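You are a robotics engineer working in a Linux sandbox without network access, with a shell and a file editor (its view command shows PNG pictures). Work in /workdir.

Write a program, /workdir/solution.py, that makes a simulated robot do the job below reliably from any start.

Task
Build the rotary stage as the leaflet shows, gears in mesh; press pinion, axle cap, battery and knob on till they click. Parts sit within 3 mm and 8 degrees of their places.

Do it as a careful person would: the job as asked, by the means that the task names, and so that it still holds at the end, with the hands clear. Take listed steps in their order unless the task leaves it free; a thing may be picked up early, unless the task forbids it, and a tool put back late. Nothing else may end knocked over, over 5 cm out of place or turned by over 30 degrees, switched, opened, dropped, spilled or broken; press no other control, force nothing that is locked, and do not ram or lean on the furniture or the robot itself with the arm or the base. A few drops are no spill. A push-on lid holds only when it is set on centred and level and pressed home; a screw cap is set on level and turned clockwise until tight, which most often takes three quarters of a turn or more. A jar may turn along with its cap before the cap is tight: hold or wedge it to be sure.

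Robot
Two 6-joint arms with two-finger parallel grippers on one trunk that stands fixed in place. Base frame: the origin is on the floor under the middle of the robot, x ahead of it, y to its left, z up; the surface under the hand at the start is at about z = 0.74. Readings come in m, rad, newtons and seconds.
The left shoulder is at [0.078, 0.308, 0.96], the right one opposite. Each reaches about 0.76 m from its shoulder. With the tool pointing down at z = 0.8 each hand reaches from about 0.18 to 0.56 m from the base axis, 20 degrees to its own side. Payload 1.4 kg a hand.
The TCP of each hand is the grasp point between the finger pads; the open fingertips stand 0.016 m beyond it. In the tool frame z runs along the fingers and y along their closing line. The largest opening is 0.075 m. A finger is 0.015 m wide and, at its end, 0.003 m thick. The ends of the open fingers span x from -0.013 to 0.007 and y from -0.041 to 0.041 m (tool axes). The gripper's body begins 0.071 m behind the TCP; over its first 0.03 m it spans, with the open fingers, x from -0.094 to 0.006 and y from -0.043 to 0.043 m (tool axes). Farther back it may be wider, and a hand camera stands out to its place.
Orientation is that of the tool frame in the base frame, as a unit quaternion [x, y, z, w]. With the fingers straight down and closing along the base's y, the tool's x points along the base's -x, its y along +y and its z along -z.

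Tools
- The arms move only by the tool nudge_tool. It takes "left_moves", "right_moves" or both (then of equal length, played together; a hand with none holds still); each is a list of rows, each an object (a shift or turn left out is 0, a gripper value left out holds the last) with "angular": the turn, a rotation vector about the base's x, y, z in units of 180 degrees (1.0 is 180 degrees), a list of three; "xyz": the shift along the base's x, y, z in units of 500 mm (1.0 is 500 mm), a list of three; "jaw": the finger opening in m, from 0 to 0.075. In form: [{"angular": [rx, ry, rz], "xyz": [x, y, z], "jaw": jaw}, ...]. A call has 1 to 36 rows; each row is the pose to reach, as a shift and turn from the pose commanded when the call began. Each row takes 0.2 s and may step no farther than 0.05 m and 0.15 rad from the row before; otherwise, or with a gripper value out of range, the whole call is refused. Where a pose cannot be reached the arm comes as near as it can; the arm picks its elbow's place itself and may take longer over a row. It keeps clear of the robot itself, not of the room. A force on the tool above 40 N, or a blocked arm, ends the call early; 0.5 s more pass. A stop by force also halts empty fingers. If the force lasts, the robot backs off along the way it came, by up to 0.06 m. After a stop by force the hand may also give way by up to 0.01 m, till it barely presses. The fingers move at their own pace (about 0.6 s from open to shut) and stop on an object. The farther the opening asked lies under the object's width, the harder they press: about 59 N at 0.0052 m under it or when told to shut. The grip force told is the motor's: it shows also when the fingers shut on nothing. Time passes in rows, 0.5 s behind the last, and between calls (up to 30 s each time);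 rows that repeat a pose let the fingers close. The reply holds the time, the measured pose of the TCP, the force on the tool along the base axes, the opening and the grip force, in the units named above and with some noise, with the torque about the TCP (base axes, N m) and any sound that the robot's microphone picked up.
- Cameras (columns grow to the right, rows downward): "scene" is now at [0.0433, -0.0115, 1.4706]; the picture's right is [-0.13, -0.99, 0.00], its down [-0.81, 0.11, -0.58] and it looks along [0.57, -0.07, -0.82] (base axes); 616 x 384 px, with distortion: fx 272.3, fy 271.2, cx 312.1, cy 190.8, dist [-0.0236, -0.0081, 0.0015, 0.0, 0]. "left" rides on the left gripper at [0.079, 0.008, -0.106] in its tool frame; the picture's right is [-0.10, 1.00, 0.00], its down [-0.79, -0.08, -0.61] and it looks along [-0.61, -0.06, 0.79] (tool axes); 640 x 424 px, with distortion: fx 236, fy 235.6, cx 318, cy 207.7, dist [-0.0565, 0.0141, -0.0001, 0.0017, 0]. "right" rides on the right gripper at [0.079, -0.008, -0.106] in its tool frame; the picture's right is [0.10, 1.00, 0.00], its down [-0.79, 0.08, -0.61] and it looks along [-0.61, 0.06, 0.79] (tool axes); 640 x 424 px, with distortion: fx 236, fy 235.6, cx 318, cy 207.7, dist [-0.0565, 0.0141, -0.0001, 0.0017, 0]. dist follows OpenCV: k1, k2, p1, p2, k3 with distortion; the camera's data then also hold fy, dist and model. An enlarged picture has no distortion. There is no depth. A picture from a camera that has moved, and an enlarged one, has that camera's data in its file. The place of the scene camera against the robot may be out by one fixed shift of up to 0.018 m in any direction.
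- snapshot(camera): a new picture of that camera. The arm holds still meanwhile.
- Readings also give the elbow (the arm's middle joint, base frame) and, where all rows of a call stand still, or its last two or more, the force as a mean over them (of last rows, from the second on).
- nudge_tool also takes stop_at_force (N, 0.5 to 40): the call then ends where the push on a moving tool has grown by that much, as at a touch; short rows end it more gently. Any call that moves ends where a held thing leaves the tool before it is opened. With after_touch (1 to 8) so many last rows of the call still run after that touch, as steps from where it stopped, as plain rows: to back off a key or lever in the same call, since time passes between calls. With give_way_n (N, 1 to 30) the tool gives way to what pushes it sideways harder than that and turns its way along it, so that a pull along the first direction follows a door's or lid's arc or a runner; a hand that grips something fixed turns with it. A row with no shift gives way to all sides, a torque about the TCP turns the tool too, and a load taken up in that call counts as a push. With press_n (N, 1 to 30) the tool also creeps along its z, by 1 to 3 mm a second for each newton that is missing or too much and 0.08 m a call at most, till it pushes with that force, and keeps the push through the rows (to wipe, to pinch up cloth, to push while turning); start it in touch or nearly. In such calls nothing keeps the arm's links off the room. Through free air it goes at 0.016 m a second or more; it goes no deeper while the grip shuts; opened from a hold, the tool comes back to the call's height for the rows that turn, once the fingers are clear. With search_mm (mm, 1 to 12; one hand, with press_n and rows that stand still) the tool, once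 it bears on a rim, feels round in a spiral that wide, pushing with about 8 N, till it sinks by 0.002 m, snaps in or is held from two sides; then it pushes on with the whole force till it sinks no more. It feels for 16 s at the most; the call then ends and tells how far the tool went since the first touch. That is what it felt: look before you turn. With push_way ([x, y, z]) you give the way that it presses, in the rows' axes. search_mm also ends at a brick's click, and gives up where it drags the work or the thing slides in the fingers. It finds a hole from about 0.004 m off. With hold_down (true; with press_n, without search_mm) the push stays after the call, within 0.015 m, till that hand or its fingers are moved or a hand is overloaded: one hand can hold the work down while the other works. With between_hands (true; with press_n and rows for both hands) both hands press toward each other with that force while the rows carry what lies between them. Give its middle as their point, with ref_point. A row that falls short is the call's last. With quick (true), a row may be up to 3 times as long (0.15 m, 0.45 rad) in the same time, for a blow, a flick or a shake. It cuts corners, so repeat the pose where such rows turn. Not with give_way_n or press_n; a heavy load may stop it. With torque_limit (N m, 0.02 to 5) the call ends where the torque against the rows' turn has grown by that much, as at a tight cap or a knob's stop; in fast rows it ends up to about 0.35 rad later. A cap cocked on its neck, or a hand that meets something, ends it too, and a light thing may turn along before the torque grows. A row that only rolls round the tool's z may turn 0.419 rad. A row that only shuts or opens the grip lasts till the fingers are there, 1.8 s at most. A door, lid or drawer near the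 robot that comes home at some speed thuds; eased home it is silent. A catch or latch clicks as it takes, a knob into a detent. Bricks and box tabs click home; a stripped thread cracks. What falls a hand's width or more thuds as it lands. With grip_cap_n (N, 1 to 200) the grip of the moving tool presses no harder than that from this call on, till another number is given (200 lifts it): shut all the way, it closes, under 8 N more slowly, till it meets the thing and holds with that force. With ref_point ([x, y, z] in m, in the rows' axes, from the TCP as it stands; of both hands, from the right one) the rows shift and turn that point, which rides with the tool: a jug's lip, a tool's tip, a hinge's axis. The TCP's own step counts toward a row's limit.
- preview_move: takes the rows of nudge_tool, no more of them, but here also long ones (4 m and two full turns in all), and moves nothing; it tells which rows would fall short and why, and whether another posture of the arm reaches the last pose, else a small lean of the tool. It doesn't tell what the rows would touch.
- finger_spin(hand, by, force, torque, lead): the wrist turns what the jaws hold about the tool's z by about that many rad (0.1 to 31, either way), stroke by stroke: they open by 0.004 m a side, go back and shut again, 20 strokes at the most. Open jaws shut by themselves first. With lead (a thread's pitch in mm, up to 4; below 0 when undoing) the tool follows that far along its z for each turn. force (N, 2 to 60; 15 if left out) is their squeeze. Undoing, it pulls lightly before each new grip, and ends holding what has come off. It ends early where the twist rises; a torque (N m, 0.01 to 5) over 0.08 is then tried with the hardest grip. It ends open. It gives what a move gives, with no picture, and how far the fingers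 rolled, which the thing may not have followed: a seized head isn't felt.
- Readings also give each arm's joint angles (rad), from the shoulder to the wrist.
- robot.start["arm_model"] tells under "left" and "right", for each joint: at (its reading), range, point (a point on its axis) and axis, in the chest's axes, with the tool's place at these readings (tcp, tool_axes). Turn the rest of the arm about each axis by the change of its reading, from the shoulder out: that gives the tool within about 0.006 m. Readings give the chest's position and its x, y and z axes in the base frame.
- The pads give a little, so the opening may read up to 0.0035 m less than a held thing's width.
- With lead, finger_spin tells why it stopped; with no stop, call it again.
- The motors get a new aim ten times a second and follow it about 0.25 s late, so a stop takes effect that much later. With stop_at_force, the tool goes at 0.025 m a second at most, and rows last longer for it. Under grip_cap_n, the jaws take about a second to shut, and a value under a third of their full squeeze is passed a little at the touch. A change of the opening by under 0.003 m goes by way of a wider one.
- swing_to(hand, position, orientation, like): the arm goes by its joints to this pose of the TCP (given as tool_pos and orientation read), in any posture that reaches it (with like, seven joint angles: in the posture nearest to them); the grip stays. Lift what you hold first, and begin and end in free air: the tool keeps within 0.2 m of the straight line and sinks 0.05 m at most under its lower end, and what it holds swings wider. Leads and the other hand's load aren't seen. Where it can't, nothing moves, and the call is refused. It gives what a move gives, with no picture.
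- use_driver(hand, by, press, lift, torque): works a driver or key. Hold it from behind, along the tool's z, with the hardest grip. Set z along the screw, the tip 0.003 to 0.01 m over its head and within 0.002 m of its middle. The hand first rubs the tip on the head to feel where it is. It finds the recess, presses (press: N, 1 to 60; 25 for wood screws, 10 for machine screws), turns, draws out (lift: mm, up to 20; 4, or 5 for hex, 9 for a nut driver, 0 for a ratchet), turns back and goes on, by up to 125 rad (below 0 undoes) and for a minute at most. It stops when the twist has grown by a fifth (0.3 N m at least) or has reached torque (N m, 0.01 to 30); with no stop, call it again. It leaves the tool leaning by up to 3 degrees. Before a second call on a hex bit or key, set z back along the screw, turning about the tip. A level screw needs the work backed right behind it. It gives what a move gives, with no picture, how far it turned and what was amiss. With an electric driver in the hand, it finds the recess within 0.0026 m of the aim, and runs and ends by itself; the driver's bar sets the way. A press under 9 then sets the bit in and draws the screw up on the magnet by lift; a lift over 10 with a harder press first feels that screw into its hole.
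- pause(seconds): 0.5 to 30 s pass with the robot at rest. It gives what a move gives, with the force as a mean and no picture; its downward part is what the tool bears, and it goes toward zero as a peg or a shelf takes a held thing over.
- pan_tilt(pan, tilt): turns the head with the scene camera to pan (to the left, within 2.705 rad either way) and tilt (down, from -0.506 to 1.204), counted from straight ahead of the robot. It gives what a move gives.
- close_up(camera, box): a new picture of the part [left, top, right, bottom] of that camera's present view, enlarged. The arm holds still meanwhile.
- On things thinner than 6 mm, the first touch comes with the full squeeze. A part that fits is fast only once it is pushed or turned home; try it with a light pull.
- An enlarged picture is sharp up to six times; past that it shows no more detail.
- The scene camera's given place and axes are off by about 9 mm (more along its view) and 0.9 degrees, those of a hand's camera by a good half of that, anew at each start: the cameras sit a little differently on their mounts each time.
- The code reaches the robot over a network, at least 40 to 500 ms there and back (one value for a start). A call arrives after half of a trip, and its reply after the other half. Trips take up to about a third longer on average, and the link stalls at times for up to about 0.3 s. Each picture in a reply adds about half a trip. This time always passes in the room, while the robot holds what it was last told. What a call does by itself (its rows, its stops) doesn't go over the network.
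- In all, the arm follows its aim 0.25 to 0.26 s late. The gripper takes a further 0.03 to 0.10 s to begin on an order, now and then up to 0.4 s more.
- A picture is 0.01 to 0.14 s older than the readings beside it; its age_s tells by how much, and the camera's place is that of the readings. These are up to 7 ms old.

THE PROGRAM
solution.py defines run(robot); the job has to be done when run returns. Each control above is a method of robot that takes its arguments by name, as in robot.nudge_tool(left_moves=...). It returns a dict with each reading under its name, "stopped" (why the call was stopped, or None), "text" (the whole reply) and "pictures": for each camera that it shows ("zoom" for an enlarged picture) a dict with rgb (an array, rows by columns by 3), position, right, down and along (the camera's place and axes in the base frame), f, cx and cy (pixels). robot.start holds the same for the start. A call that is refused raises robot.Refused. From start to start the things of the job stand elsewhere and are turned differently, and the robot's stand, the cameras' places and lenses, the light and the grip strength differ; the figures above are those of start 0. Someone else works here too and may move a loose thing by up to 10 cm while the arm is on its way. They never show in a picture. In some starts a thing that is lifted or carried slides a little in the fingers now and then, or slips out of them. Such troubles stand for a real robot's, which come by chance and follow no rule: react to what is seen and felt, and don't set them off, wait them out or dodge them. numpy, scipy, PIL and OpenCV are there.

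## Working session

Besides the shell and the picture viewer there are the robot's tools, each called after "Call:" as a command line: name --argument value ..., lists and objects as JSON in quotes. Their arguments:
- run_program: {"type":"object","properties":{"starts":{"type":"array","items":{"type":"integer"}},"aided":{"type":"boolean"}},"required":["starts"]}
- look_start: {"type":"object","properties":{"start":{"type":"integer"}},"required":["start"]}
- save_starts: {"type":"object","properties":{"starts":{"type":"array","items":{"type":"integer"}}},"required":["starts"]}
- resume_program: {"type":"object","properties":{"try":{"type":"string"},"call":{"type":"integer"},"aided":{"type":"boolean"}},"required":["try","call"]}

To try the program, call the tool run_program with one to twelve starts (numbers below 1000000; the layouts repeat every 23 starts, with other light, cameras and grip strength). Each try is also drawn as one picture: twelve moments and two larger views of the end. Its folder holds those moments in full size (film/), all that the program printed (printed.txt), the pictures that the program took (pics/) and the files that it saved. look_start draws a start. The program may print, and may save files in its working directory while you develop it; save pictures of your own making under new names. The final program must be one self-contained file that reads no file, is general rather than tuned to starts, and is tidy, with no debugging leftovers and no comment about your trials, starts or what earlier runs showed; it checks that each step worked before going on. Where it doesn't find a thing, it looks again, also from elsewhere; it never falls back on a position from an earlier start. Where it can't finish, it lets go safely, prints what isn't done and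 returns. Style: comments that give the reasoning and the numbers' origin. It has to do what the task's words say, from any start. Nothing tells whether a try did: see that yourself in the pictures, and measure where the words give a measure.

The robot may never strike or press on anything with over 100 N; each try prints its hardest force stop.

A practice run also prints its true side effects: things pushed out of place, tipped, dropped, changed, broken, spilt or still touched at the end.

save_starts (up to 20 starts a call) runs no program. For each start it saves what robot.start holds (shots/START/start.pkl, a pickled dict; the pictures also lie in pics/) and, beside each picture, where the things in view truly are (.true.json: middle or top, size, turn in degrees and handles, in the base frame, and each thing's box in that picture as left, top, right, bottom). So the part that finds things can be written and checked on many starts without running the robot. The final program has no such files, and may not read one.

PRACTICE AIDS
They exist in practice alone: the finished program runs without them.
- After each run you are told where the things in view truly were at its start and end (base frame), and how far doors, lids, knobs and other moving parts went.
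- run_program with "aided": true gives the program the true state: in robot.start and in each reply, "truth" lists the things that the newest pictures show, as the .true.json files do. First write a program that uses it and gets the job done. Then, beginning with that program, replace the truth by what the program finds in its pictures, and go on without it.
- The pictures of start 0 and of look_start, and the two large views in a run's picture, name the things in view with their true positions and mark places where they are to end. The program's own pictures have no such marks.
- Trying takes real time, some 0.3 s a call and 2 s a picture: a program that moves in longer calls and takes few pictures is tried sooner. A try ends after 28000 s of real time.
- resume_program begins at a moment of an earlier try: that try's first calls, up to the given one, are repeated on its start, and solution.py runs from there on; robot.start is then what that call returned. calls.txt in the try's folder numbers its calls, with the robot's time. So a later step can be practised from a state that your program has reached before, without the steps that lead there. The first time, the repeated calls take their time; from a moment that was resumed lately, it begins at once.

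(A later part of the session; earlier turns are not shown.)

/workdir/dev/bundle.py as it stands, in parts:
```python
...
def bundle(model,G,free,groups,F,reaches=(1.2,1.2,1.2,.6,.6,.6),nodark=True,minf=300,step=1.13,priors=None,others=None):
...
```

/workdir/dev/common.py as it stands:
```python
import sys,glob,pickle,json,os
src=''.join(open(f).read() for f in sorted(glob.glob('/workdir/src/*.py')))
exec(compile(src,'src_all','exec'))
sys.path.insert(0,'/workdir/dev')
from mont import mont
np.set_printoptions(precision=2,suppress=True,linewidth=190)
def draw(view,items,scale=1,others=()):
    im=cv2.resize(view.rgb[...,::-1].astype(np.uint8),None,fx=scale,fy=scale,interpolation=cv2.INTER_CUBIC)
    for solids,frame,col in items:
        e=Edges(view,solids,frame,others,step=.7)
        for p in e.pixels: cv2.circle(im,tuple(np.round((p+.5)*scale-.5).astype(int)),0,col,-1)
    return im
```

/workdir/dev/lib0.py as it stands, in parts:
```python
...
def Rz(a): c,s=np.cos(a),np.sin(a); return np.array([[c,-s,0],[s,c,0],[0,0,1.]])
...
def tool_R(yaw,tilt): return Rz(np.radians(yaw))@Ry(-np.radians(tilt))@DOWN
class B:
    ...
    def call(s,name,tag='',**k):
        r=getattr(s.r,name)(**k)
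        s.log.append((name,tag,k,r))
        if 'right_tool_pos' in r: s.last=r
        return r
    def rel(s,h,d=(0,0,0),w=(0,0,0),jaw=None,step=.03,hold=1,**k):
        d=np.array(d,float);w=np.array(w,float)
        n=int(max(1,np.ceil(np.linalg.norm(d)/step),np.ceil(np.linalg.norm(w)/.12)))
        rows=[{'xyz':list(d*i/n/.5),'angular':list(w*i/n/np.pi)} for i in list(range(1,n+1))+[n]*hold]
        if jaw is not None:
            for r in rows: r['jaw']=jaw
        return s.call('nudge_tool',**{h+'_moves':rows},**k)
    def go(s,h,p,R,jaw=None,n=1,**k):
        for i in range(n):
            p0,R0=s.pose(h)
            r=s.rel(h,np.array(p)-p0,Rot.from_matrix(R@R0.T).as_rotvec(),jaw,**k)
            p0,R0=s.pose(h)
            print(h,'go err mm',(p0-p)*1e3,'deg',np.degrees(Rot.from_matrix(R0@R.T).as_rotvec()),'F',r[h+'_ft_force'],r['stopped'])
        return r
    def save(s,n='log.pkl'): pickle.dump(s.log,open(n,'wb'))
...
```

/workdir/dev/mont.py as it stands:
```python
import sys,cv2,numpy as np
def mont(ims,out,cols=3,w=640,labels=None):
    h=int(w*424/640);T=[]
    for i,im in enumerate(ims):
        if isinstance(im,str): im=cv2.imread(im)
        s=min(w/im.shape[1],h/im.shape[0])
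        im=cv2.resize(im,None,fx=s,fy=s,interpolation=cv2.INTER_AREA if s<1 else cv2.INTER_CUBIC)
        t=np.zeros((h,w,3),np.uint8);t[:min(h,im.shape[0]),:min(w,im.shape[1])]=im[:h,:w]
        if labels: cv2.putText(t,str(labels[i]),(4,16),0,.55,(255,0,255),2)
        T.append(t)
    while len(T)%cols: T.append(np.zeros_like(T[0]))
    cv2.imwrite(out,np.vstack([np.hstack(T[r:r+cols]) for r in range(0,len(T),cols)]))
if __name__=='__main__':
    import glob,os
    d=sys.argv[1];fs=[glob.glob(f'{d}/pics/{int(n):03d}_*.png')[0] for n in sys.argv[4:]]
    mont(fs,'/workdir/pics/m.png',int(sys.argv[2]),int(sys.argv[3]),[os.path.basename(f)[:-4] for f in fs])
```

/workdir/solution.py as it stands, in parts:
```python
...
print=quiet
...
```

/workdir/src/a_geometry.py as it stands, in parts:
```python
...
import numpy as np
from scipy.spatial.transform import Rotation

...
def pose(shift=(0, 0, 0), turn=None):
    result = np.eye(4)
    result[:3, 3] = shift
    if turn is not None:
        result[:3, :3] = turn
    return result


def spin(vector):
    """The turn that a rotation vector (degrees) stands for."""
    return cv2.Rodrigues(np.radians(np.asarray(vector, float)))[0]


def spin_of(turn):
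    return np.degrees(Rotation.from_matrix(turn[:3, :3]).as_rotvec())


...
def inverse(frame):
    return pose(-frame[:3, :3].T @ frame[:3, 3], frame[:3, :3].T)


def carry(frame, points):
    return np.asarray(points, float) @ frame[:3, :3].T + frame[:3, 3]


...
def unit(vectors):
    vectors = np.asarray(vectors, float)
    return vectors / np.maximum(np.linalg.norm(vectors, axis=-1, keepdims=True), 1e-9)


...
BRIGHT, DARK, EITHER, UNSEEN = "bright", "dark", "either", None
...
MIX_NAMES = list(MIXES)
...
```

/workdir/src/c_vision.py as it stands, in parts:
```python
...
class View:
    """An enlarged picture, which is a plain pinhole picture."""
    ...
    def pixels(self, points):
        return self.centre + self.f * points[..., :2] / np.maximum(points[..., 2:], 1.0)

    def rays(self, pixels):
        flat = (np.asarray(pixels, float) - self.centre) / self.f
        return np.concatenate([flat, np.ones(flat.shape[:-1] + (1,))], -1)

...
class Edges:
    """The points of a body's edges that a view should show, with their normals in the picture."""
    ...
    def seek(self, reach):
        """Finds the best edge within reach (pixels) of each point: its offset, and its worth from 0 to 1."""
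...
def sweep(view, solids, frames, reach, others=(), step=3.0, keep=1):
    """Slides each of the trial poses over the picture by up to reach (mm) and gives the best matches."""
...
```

View /workdir/pics/m.png

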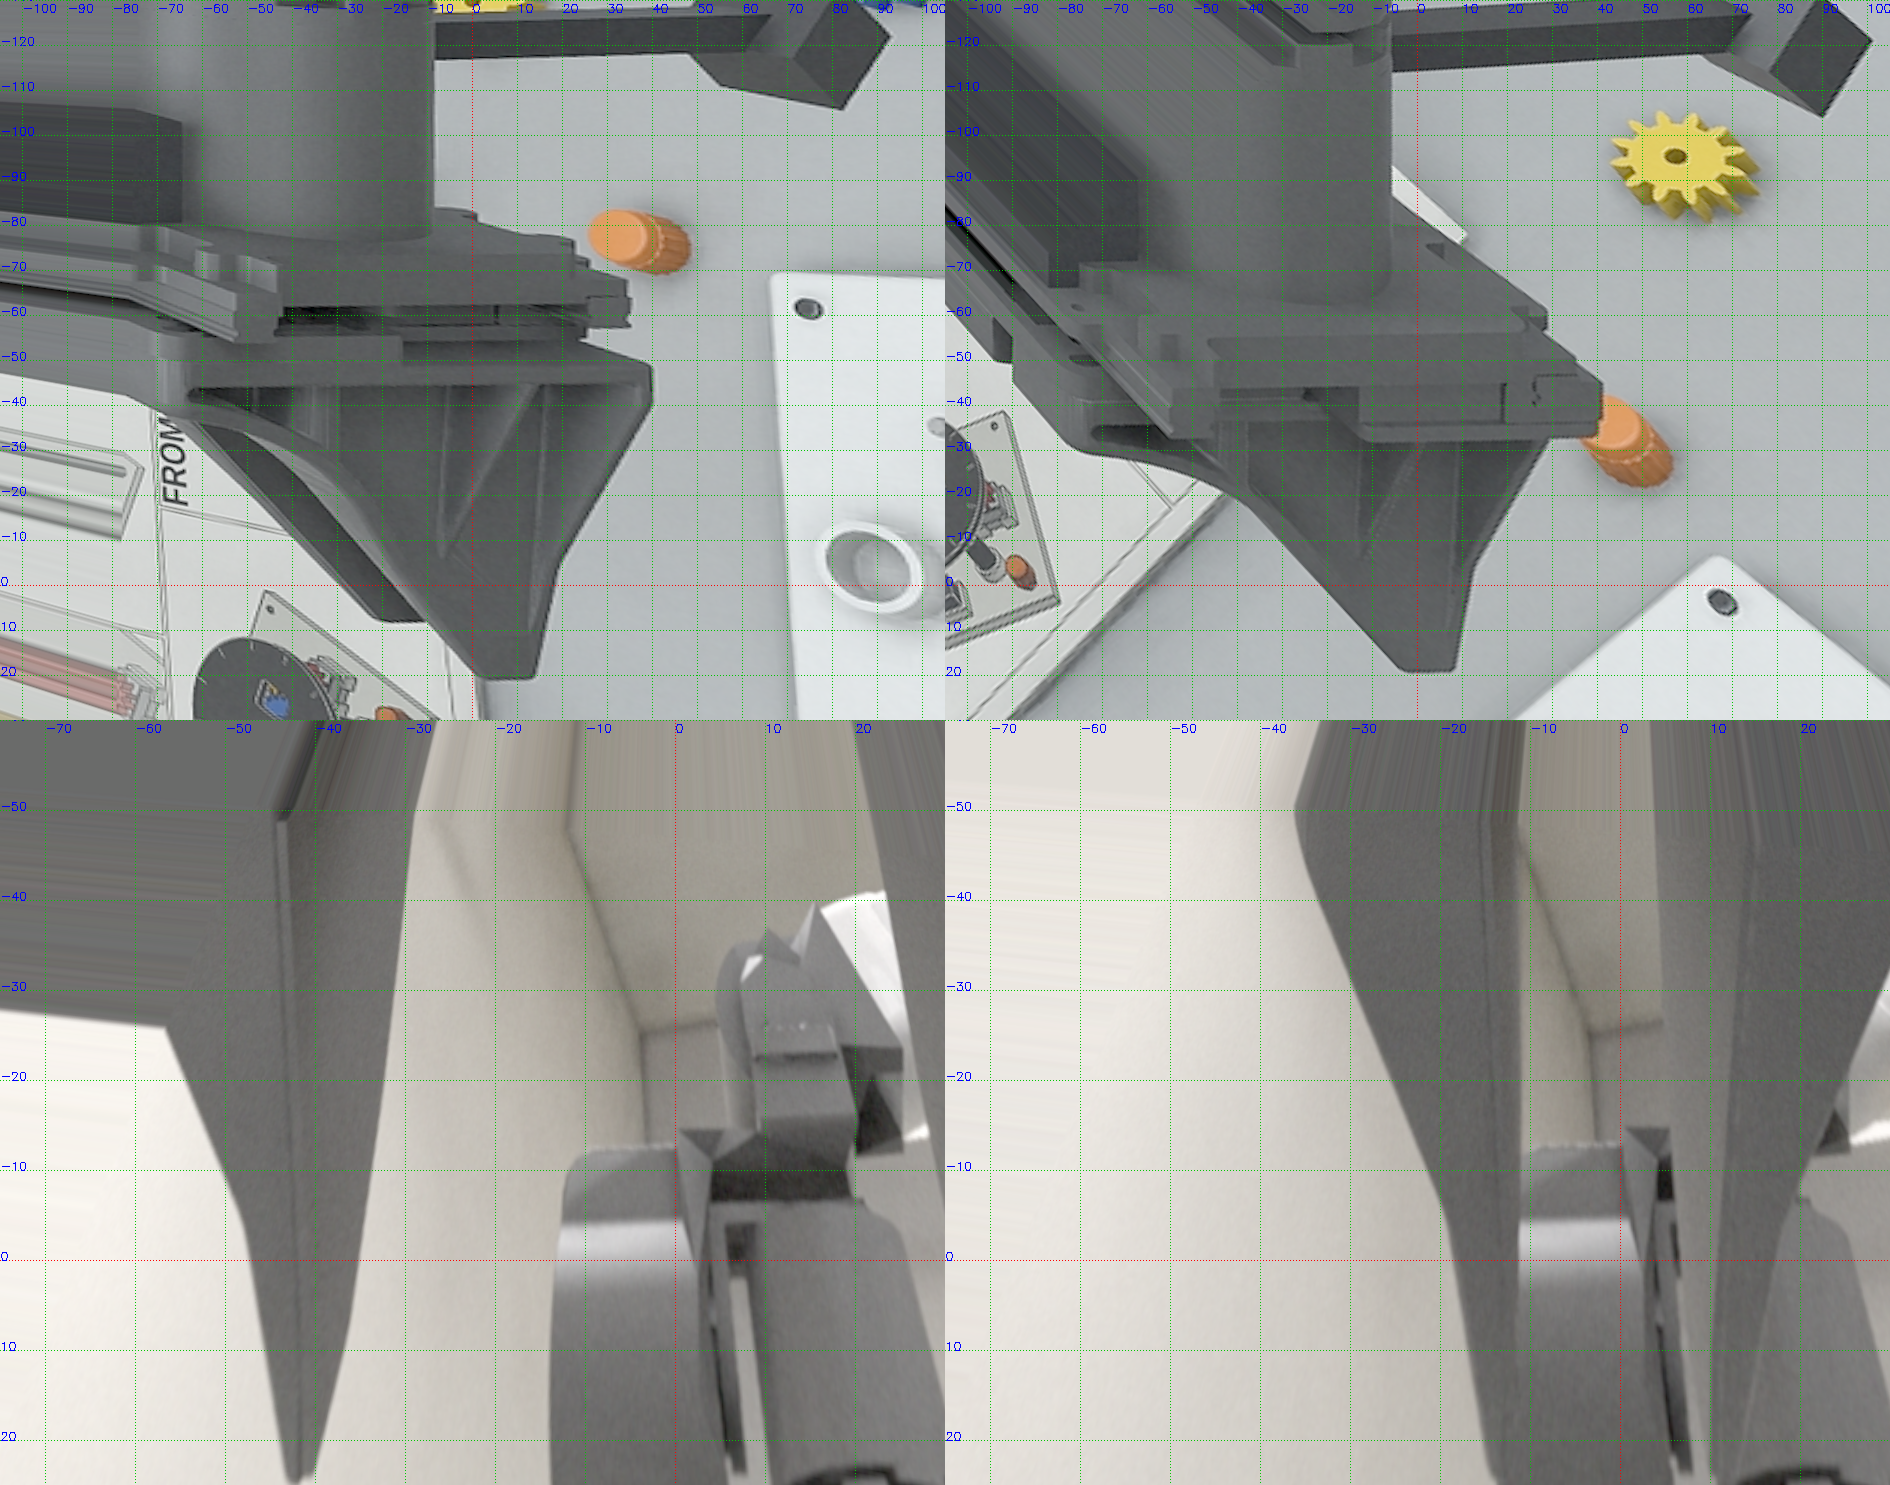

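```bash
cd /workdir; python3 - <<'EOF'
s=open('src/a_geometry.py').read()
s=s.replace("from scipy.spatial.transform import Rotation","from scipy.spatial import ConvexHull\nfrom scipy.spatial.transform import Rotation")
s+='''

class Hull:
    """A convex piece of any shape. It hides what lies within margin of it; only its contour shows."""

    def __init__(self, corners, shows=UNSEEN, margin=0.0):
        self.hull, self.shows, self.margin = ConvexHull(corners), shows, margin

    def edges(self, eye, step):
        hull, rows = self.hull, [np.zeros((0, 10))]
        faces = hull.equations[:, :3] @ eye + hull.equations[:, 3] > 0
        for i, k in zip(*np.nonzero(faces[:, None] & ~faces[hull.neighbors] & bool(self.shows))):
            a, b = hull.points[np.delete(hull.simplices[i], k)]
            marks = np.arange(step / 2, np.linalg.norm(b - a), step)[:, None]
            rest = np.r_[unit(b - a), unit(a - hull.points.mean(0)), MIX_NAMES.index(self.shows)]
            rows.append(np.c_[a + marks * unit(b - a), rest + 0 * marks])
        return np.vstack(rows)

    def hides(self, points, eye):
        normals, offsets = self.hull.equations[:, :3], self.hull.equations[:, 3] - self.margin
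        height, slope = points @ normals.T + offsets, (eye - points) @ normals.T + 1e-9
        crossing = -height / slope
        enter = np.maximum(np.where(slope < 0, crossing, 0).max(1), 0)
        leave = np.minimum(np.where(slope > 0, crossing, 1).min(1), 1)
        return (leave - enter) * np.linalg.norm(eye - points, axis=1) > 0.5
'''
open('src/a_geometry.py','w').write(s)
EOF
cd dev; cat > calfing2.py <<'EOF'
from bundle import *
L=pickle.load(open('../runs/005_start4/log.pkl','rb'))
def toolpose(r,h): return pose(1e3*np.array(r[h+'_tool_pos']),Rotation.from_quat(r[h+'_orientation']).as_matrix())
G=dict(ta=2.3,yp=0,xk=10,zk=-8,tk=6,xm=-32,zm=-12,xr=18,zr=-50,tr=20,yr=1.5,xb=-7,dz=0.)
def fingers(g,w):
    g=type('G',(),g);S=[]
    tip=[(5,g.yp,16),(5,g.ta,16),(g.xb,g.yp,16),(g.xb,g.ta,16)];knee=[(g.xk,g.yp,g.zk),(g.xk,g.tk,g.zk),(g.xm,g.yp,g.zm),(g.xm,g.tk,g.zm)]
    root=[(g.xr,g.yr,g.zr),(g.xr,g.tr,g.zr),(-50,g.yr,-33),(-50,g.tr,g.zr)]
    for s in (1,-1):
        S+=[Hull((np.array(p,float)+(0,w/2,0))*(1,s,1),DARK) for p in (tip+knee,knee+root)]
    return S
data=[];w=75
for i,(n,t,k,r) in enumerate(L):
    if 'right_grip_width' in r: w=r['right_grip_width']*1e3;last=r
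    if i in (5,10,15,20,32,39,53,66,70,78): 
        v=View(r['pictures']['zoom']);data.append((v,w))
        if i==5: T0=inverse(v.camera)@toolpose(last,'right')
from scipy.optimize import least_squares
def marks(G,T,reach):
    out=[]
    for v,w in data:
        e=Edges(v,fingers(G,w),T,(),1.);off,wt=e.seek(max(2,reach*v.f/120))
        ok=(wt>.9)&(e.points[:,2]>-38);out.append(((e.pixels+off[:,None]*e.normals)[ok],e.normals[ok]))
    return out
# shift first
best=sweep(data[0][0],fingers(G,75),[pose(T0[:3,3]*(s-1))@T0 for s in (.92,.96,1,1.04,1.08)],10,step=1.)[0];T=best[1];print(best[0])
keys=list(G)
for reach in (3,2,1.5,1,1,.6):
    Mk=marks(G,T,reach);T1=T
    def res(x):
        g=dict(zip(keys,x[6:]));Tt=T1@pose(x[3:6],spin(x[:3]));r=[]
        for (v,w),(p,n) in zip(data,Mk):
            if not len(p): continue
            e=Edges(v,fingers(g,w),Tt,(),.5)
            d=p[:,None]-e.pixels[None];j=(np.linalg.norm(d,axis=2)+20*(n@e.normals.T<.7)).argmin(1)
            r.append(np.einsum('ij,ij->i',p-e.pixels[j],e.normals[j]))
        r.append(spin_of(Tt[:3,:3]@T0[:3,:3].T)*10);r.append((x[6:]-np.array([G0[k] for k in keys]))*.5)
        return np.concatenate(r)
    G0=dict(ta=2.3,yp=0,xk=10,zk=-8,tk=6,xm=-32,zm=-12,xr=18,zr=-50,tr=20,yr=1.5,xb=-7,dz=0.)
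    x0=np.r_[np.zeros(6),[G[k] for k in keys]]
    jac=lambda x:np.array([(res(x+np.eye(len(x))[i]*.02)-res(x))/.02 for i in range(len(x))]).T
    r=res(x0);J=jac(x0);W=1/(1+(r/(reach*2))**2);W[-len(keys)-3:]=1
    x=x0-np.linalg.lstsq(J*W[:,None],r*W,rcond=None)[0]
    G=dict(zip(keys,x[6:]));T=T1@pose(x[3:6],spin(x[:3]));print(np.median(np.abs(r)),end=' ')
print({k:round(float(v),2) for k,v in G.items()});print(inverse(T)[:3,3],inverse(T0)[:3,3],spin_of(T[:3,:3]@T0[:3,:3].T))
mont([draw(v,[(fingers(G,w),T,(0,0,255))],1.5) for v,w in [data[i] for i in (0,1,3,7)]],'../pics/m.png',2,800)
EOF
python3 calfing2.py
```

```text
0.57775396
1.729760654466126 0.7611889392137142 0.5588302102088811 0.47982181398073065 0.45446574678113494 0.4060404002666427 {'ta': 1.91, 'yp': -0.11, 'xk': 6.37, 'zk': -6.67, 'tk': 4.81, 'xm': -29.67, 'zm': -13.47, 'xr': 20.11, 'zr': -53.38, 'tr': 17.94, 'yr': 1.69, 'xb': -6.85, 'dz': 0.0}
[  75.29   -8.42 -106.99] [  79.78   -8.99 -105.65] [-0.06 -0.22 -0.11]
```

View /workdir/pics/m.png

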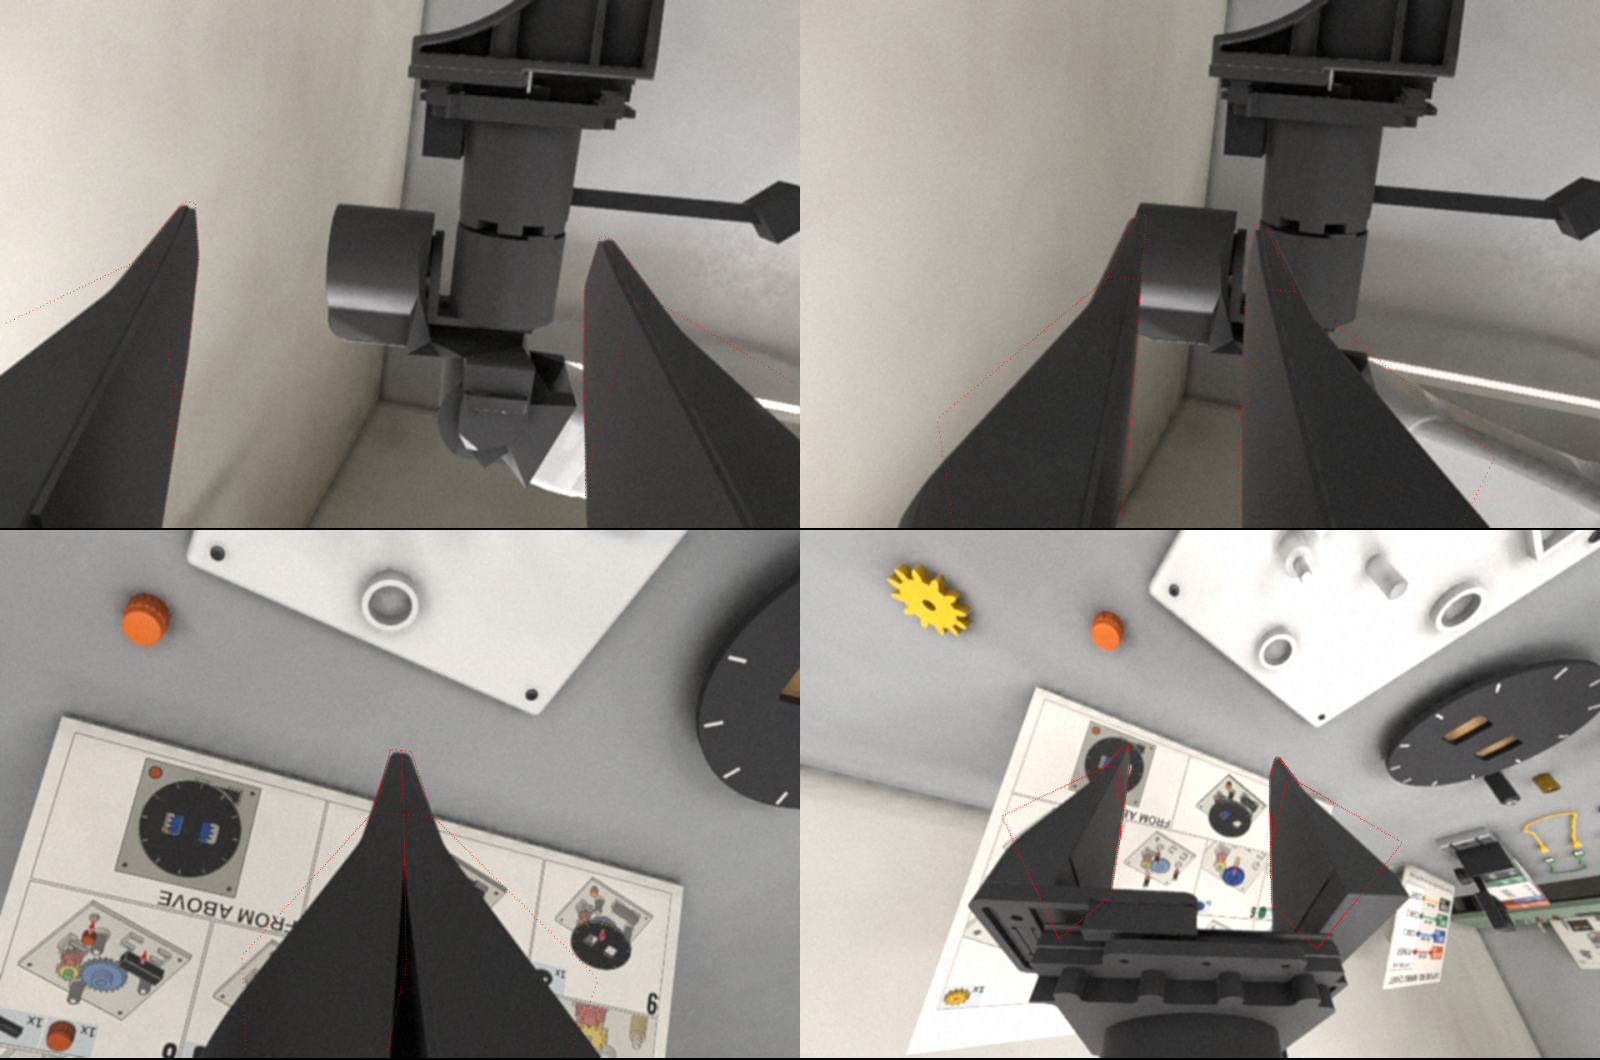

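```bash
cd /workdir/dev; cat >> calfing2.py <<'EOF'
def tri(obs):
    def r(p): return np.concatenate([data[i][0].pixels(carry(T,[p[0],s*(p[1]+data[i][1]/2),p[2]]))-np.array(uv)/1.25 for i,s,uv in obs])
    o=least_squares(r,[5,5,0]);return o.x,np.abs(o.fun).max()
print('tip',tri([(0,-1,(182,207)),(0,1,(612,240)),(3,-1,(391,224)),(3,1,(411,225))]))
print('knee',tri([(0,-1,(108,293)),(0,1,(678,328)),(3,-1,(363,312)),(3,1,(441,316))]))
print('root',tri([(7,-1,(171,375)),(7,1,(608,366))]))
print('root2',tri([(7,-1,(200,335)),(1,-1,(105,520))]))
def on(i,s,uv,y):
    v,w=data[i];d=inverse(T)[:3,:3]@v.rays(np.array(uv)/1.25);c=inverse(T)[:3,3];return c+d*(s*(w/2+y)-c[1])/d[1]
print([on(0,1,uv,0) for uv in ((597,243),(585,285),(585,400),(588,525))],[on(7,1,uv,1) for uv in ((471,260),(470,330),(471,385))])
c=inverse(T)[:3,3]
for uv in ((185,400),(235,480),(300,525),(560,450),(530,500),(400,365),(400,400)):
    d=inverse(T)[:3,:3]@data[7][0].rays(np.array(uv)/1.25);print(uv,c+d*(-62-c[2])/d[2],c+d*(5-c[0])/d[0])
EOF
sed -i 's/for reach in (3,2,1.5,1,1,.6)/for reach in (3,2,1.5,1)/' calfing2.py; python3 calfing2.py | tail -13
```

```text
[  75.24   -8.52 -106.97] [  79.78   -8.99 -105.65] [-0.09 -0.27 -0.13]
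tip (array([ 5.15,  1.78, 14.19]), np.float64(1.4817615934910577))
knee (array([  5.7 ,   6.1 , -13.39]), np.float64(4.724557779037582))
root (array([ -9.53,  34.12, -57.52]), np.float64(12.823479919465683))
root2 (array([  4.19,  22.92, -54.01]), np.float64(7.6888052075887))
[array([ 3.31, 37.5 , 16.49]), array([-6.08, 37.5 , 16.09]), array([-20.29,  37.5 ,  -1.55]), array([-33.31,  37.5 , -20.39])] [array([-12.11,  38.45,   9.96]), array([-36.2 ,  38.45, -17.26]), array([-51.18,  38.45, -38.23])]
(185, 400) [-25.7  -70.78 -62.  ] [  5.   -51.84 -75.68]
(235, 480) [-114.51  -77.27  -62.  ] [  5.   -33.97 -90.32]
(300, 525) [-229.07  -57.3   -62.  ] [  5.   -19.78 -96.59]
(560, 450) [-58.62  75.38 -62.  ] [  5.    35.5  -83.37]
(530, 500) [-141.94   94.63  -62.  ] [  5.    24.84 -92.42]
(400, 365) [  1.77  -1.22 -62.  ] [  5.    -1.54 -63.98]
(400, 400) [-19.29   0.84 -62.  ] [  5.    -1.57 -73.55]
```

```bash
cd /workdir
cat dev/lib0.py - > solution.py <<'EOF'
print=quiet
def run(robot):
    import os
    t0=time.time()
    b=B(robot);T={t['name']:t for t in robot.start['truth']}
    c=np.array(T['stage base']['centre']);by=T['stage base']['yaw']
    h='left' if c[1]>0.02 else 'right';o='left' if h=='right' else 'right';sy=.3 if h=='left' else -.3
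    b.log.append(('info','',dict(h=h,c=c,yaw=by),robot.start))
    b.go(o,[.25,-sy*1.4,.98],tool_R(0,0))
    spot=c+Rz(np.radians(by))@[-.045,.04,0];spot[2]=.753
    yaw=np.degrees(np.arctan2(spot[1]-sy,spot[0]-.06));r=np.hypot(spot[1]-sy,spot[0]-.06);t_=max(0,(r-.46)*240)
    def pic(tag): b.call('close_up',tag=tag,camera=h,box=[120,0,520,265])
    b.go(h,spot+[0,0,.12],tool_R(yaw,t_),jaw=.075)
    b.call('close_up',tag='eye',camera=h,box=[220,120,440,266])
    for dy,dt in ((0,0),(60,10),(-60,10),(0,30)):
        b.go(h,spot+[0,0,.08],tool_R(yaw+dy,t_+dt),jaw=0);pic('pose')
    for tilt in (t_,35):
        R=tool_R(yaw,tilt);b.go(h,spot+[0,0,.05],R,n=2);pic('hover')
        if tilt==t_:
          rad=Rz(np.radians(yaw))
          for d in ([2,0,0],[2,0,0],[-2,0,0],[-2,0,0],[-2,0,0],[0,2,0],[0,-2,0],[0,-2,0]):
            b.rel(h,rad@np.array(d)*1e-3,tag='step');pic('step')
          for d in ([1,0,0],[-1,0,0],[-1,0,0],[0,1,0],[0,-1,0],[0,0,1],[0,0,-1],[0,0,0]):
            rows=[]
            for k,a in enumerate((1,-1,.75,-.75,.55,-.55,.35,-.35,.15,0,0)):
                rows.append({'xyz':list(rad@(np.array(d)*1e-3+a*np.array([.004,.003,.003]))/.5),'angular':list(rad@np.radians(a*np.array([.5,.5,1.]))/np.pi)})
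            b.call('nudge_tool',tag='dither',**{h+'_moves':rows})
        b.go(h,spot+[0,0,.025],R,n=1);pic('low')
        for i in range(14):
            r=b.rel(h,[0,0,-.003],tag='press')
            if i%4==3: pic('press')
            if r['stopped'] or r[h+'_ft_force'][2]>25: break
        b.rel(h,[0,0,.08])
    b.log.append(('time','',dict(t0=t0,t1=time.time()),{}))
    b.save()
EOF
```

```text
(no output)
```

Call:
run_program --starts '[8,9,14]' --aided true

```text
start 8: the program ran to its end; ended at 82 s after 69 calls; force stops 0; side effects: none; picture: runs/006_start8/film.png
truly, at the start (base frame, m): roller post middle [0.335, 0.257, 0.764], turned -108.0 degrees; roller post middle [0.377, 0.455, 0.764], turned 177.0 degrees; roller post middle [0.408, 0.503, 0.764], turned 124.0 degrees; brass bush middle [0.31, 0.105, 0.752], turned 176.0 degrees; gear motor middle [0.625, 0.141, 0.756], turned 179.0 degrees; yellow idler gear middle [0.467, -0.028, 0.745], turned 171.0 degrees; blue drive gear middle [0.638, -0.171, 0.752], turned -161.0 degrees; stage platter middle [0.537, 0.464, 0.759], turned -101.0 degrees; red pinion middle [0.378, -0.05, 0.749], turned 121.0 degrees; axle cap middle [0.318, -0.168, 0.746], turned 23.0 degrees; stage battery middle [0.533, -0.079, 0.752], turned -90.0 degrees; speed knob middle [0.308, 0.164, 0.748], turned 113.0 degrees; stage base middle [0.468, 0.195, 0.767], turned -90.0 degrees; beech test block middle [0.363, -0.545, 0.757], turned -85.0 degrees; bouillon box middle [0.463, -0.545, 0.756], turned -96.0 degrees; platter rest middle [0.537, 0.464, 0.75], turned -111.0 degrees
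truly, at the end (base frame, m): roller post middle [0.335, 0.257, 0.764], turned -108.0 degrees; roller post middle [0.377, 0.455, 0.764], turned 177.0 degrees; roller post middle [0.408, 0.503, 0.764], turned 124.0 degrees; brass bush middle [0.31, 0.105, 0.752], turned 176.0 degrees; gear motor middle [0.625, 0.141, 0.756], turned 179.0 degrees; yellow idler gear middle [0.467, -0.028, 0.745], turned 171.0 degrees; blue drive gear middle [0.638, -0.171, 0.752], turned -161.0 degrees; stage platter middle [0.537, 0.464, 0.759], turned -101.0 degrees; red pinion middle [0.378, -0.05, 0.749], turned 121.0 degrees; axle cap middle [0.318, -0.168, 0.746], turned 23.0 degrees; stage battery middle [0.533, -0.079, 0.752], turned -90.0 degrees; speed knob middle [0.308, 0.164, 0.748], turned 113.0 degrees; stage base middle [0.468, 0.195, 0.767], turned -90.0 degrees; platter rest middle [0.537, 0.464, 0.75], turned -111.0 degrees; beech test block middle [0.363, -0.545, 0.757], turned -85.0 degrees; rotary stage leaflet middle [0.808, 0.164, 0.873], turned -99.0 degrees

start 9: the program ran to its end; ended at 101 s after 65 calls; force stops 0; side effects: none; picture: runs/006_start9/film.png
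truly, at the start (base frame, m): roller post middle [0.283, -0.113, 0.764], turned -118.0 degrees; roller post middle [0.338, 0.327, 0.764], turned -143.0 degrees; roller post middle [0.582, -0.201, 0.764], turned 73.0 degrees; brass bush middle [0.345, 0.257, 0.752], turned -150.0 degrees; gear motor middle [0.413, -0.216, 0.756], turned 98.0 degrees; yellow idler gear middle [0.346, -0.292, 0.745], turned 116.0 degrees; blue drive gear middle [0.64, -0.292, 0.752], turned 174.0 degrees; stage platter middle [0.529, 0.219, 0.759], turned -102.0 degrees; red pinion middle [0.517, -0.204, 0.749], turned 64.0 degrees; axle cap middle [0.382, 0.131, 0.746], turned -28.0 degrees; stage battery middle [0.327, -0.384, 0.752], turned -57.0 degrees; speed knob middle [0.462, -0.275, 0.748], turned 119.0 degrees; stage base middle [0.468, -0.055, 0.767], turned -90.0 degrees; platter rest middle [0.529, 0.219, 0.75], turned -112.0 degrees; beech test block middle [0.363, -0.795, 0.757], turned -85.0 degrees
truly, at the end (base frame, m): roller post middle [0.283, -0.113, 0.764], turned -118.0 degrees; roller post middle [0.338, 0.327, 0.764], turned -143.0 degrees; roller post middle [0.582, -0.201, 0.764], turned 73.0 degrees; brass bush middle [0.345, 0.257, 0.752], turned -150.0 degrees; gear motor middle [0.413, -0.216, 0.756], turned 98.0 degrees; yellow idler gear middle [0.346, -0.292, 0.745], turned 116.0 degrees; blue drive gear middle [0.64, -0.292, 0.752], turned 174.0 degrees; stage platter middle [0.529, 0.219, 0.759], turned -102.0 degrees; red pinion middle [0.517, -0.204, 0.749], turned 64.0 degrees; axle cap middle [0.382, 0.131, 0.746], turned -28.0 degrees; stage battery middle [0.327, -0.384, 0.752], turned -57.0 degrees; speed knob middle [0.462, -0.275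, 0.748], turned 119.0 degrees; stage base middle [0.468, -0.055, 0.767], turned -90.0 degrees; platter rest middle [0.529, 0.219, 0.75], turned -112.0 degrees; rotary stage leaflet middle [0.777, 0.014, 0.873], turned -85.0 degrees

start 14: the program ran to its end; ended at 76 s after 70 calls; force stops 0; side effects: none; picture: runs/006_start14/film.png
truly, at the start (base frame, m): roller post middle [0.322, 0.37, 0.764], turned -105.0 degrees; roller post middle [0.397, 0.504, 0.764], turned -53.0 degrees; roller post middle [0.293, 0.207, 0.764], turned 1.0 degrees; brass bush middle [0.603, 0.189, 0.752], turned 155.0 degrees; gear motor middle [0.358, -0.283, 0.756], turned -90.0 degrees; yellow idler gear middle [0.705, -0.252, 0.745], turned 30.0 degrees; blue drive gear middle [0.523, -0.093, 0.752], turned 145.0 degrees; stage platter middle [0.443, 0.359, 0.759], turned -95.0 degrees; red pinion middle [0.563, -0.214, 0.749], turned -8.0 degrees; axle cap middle [0.51, -0.218, 0.746], turned 46.0 degrees; stage battery middle [0.348, -0.144, 0.752], turned -175.0 degrees; speed knob middle [0.401, -0.043, 0.748], turned 91.0 degrees; beech test block middle [0.363, -0.645, 0.757], turned -85.0 degrees; stage base middle [0.468, 0.095, 0.767], turned -90.0 degrees; bouillon box middle [0.463, -0.645, 0.756], turned -96.0 degrees; platter rest middle [0.443, 0.359, 0.75], turned -105.0 degrees
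truly, at the end (base frame, m): roller post middle [0.322, 0.37, 0.764], turned -105.0 degrees; roller post middle [0.397, 0.504, 0.764], turned -53.0 degrees; roller post middle [0.293, 0.207, 0.764], turned 1.0 degrees; brass bush middle [0.603, 0.189, 0.752], turned 155.0 degrees; gear motor middle [0.358, -0.283, 0.756], turned -90.0 degrees; yellow idler gear middle [0.705, -0.252, 0.745], turned 30.0 degrees; blue drive gear middle [0.523, -0.093, 0.752], turned 145.0 degrees; stage platter middle [0.443, 0.359, 0.759], turned -95.0 degrees; red pinion middle [0.563, -0.214, 0.749], turned -8.0 degrees; axle cap middle [0.51, -0.218, 0.746], turned 46.0 degrees; stage battery middle [0.348, -0.144, 0.752], turned -175.0 degrees; speed knob middle [0.401, -0.043, 0.748], turned 91.0 degrees; stage base middle [0.468, 0.095, 0.767], turned -90.0 degrees; platter rest middle [0.443, 0.359, 0.75], turned -105.0 degrees; rotary stage leaflet middle [0.768, 0.109, 0.873], turned -81.0 degrees; beech test block middle [0.363, -0.645, 0.757], turned -85.0 degrees
```

```bash
cd /workdir; ls runs; python3 - <<'EOF'
import pickle,glob
for f in sorted(glob.glob('runs/*/log.pkl'))[-3:]:
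    L=pickle.load(open(f,'rb'));k=L[-1][2];print(f,k['t0']%1e4,k['t1']-k['t0'],len(L),sum(l[0]=='close_up' for l in L))
EOF
```

```text
003_start4
004_start4
005_start4
006_start14
006_start8
006_start9
runs/006_start14/log.pkl 3227.593007326126 75.90559363365173 72 21
runs/006_start8/log.pkl 3227.623984336853 79.86450862884521 71 21
runs/006_start9/log.pkl 3227.6314430236816 94.58288908004761 67 20
```

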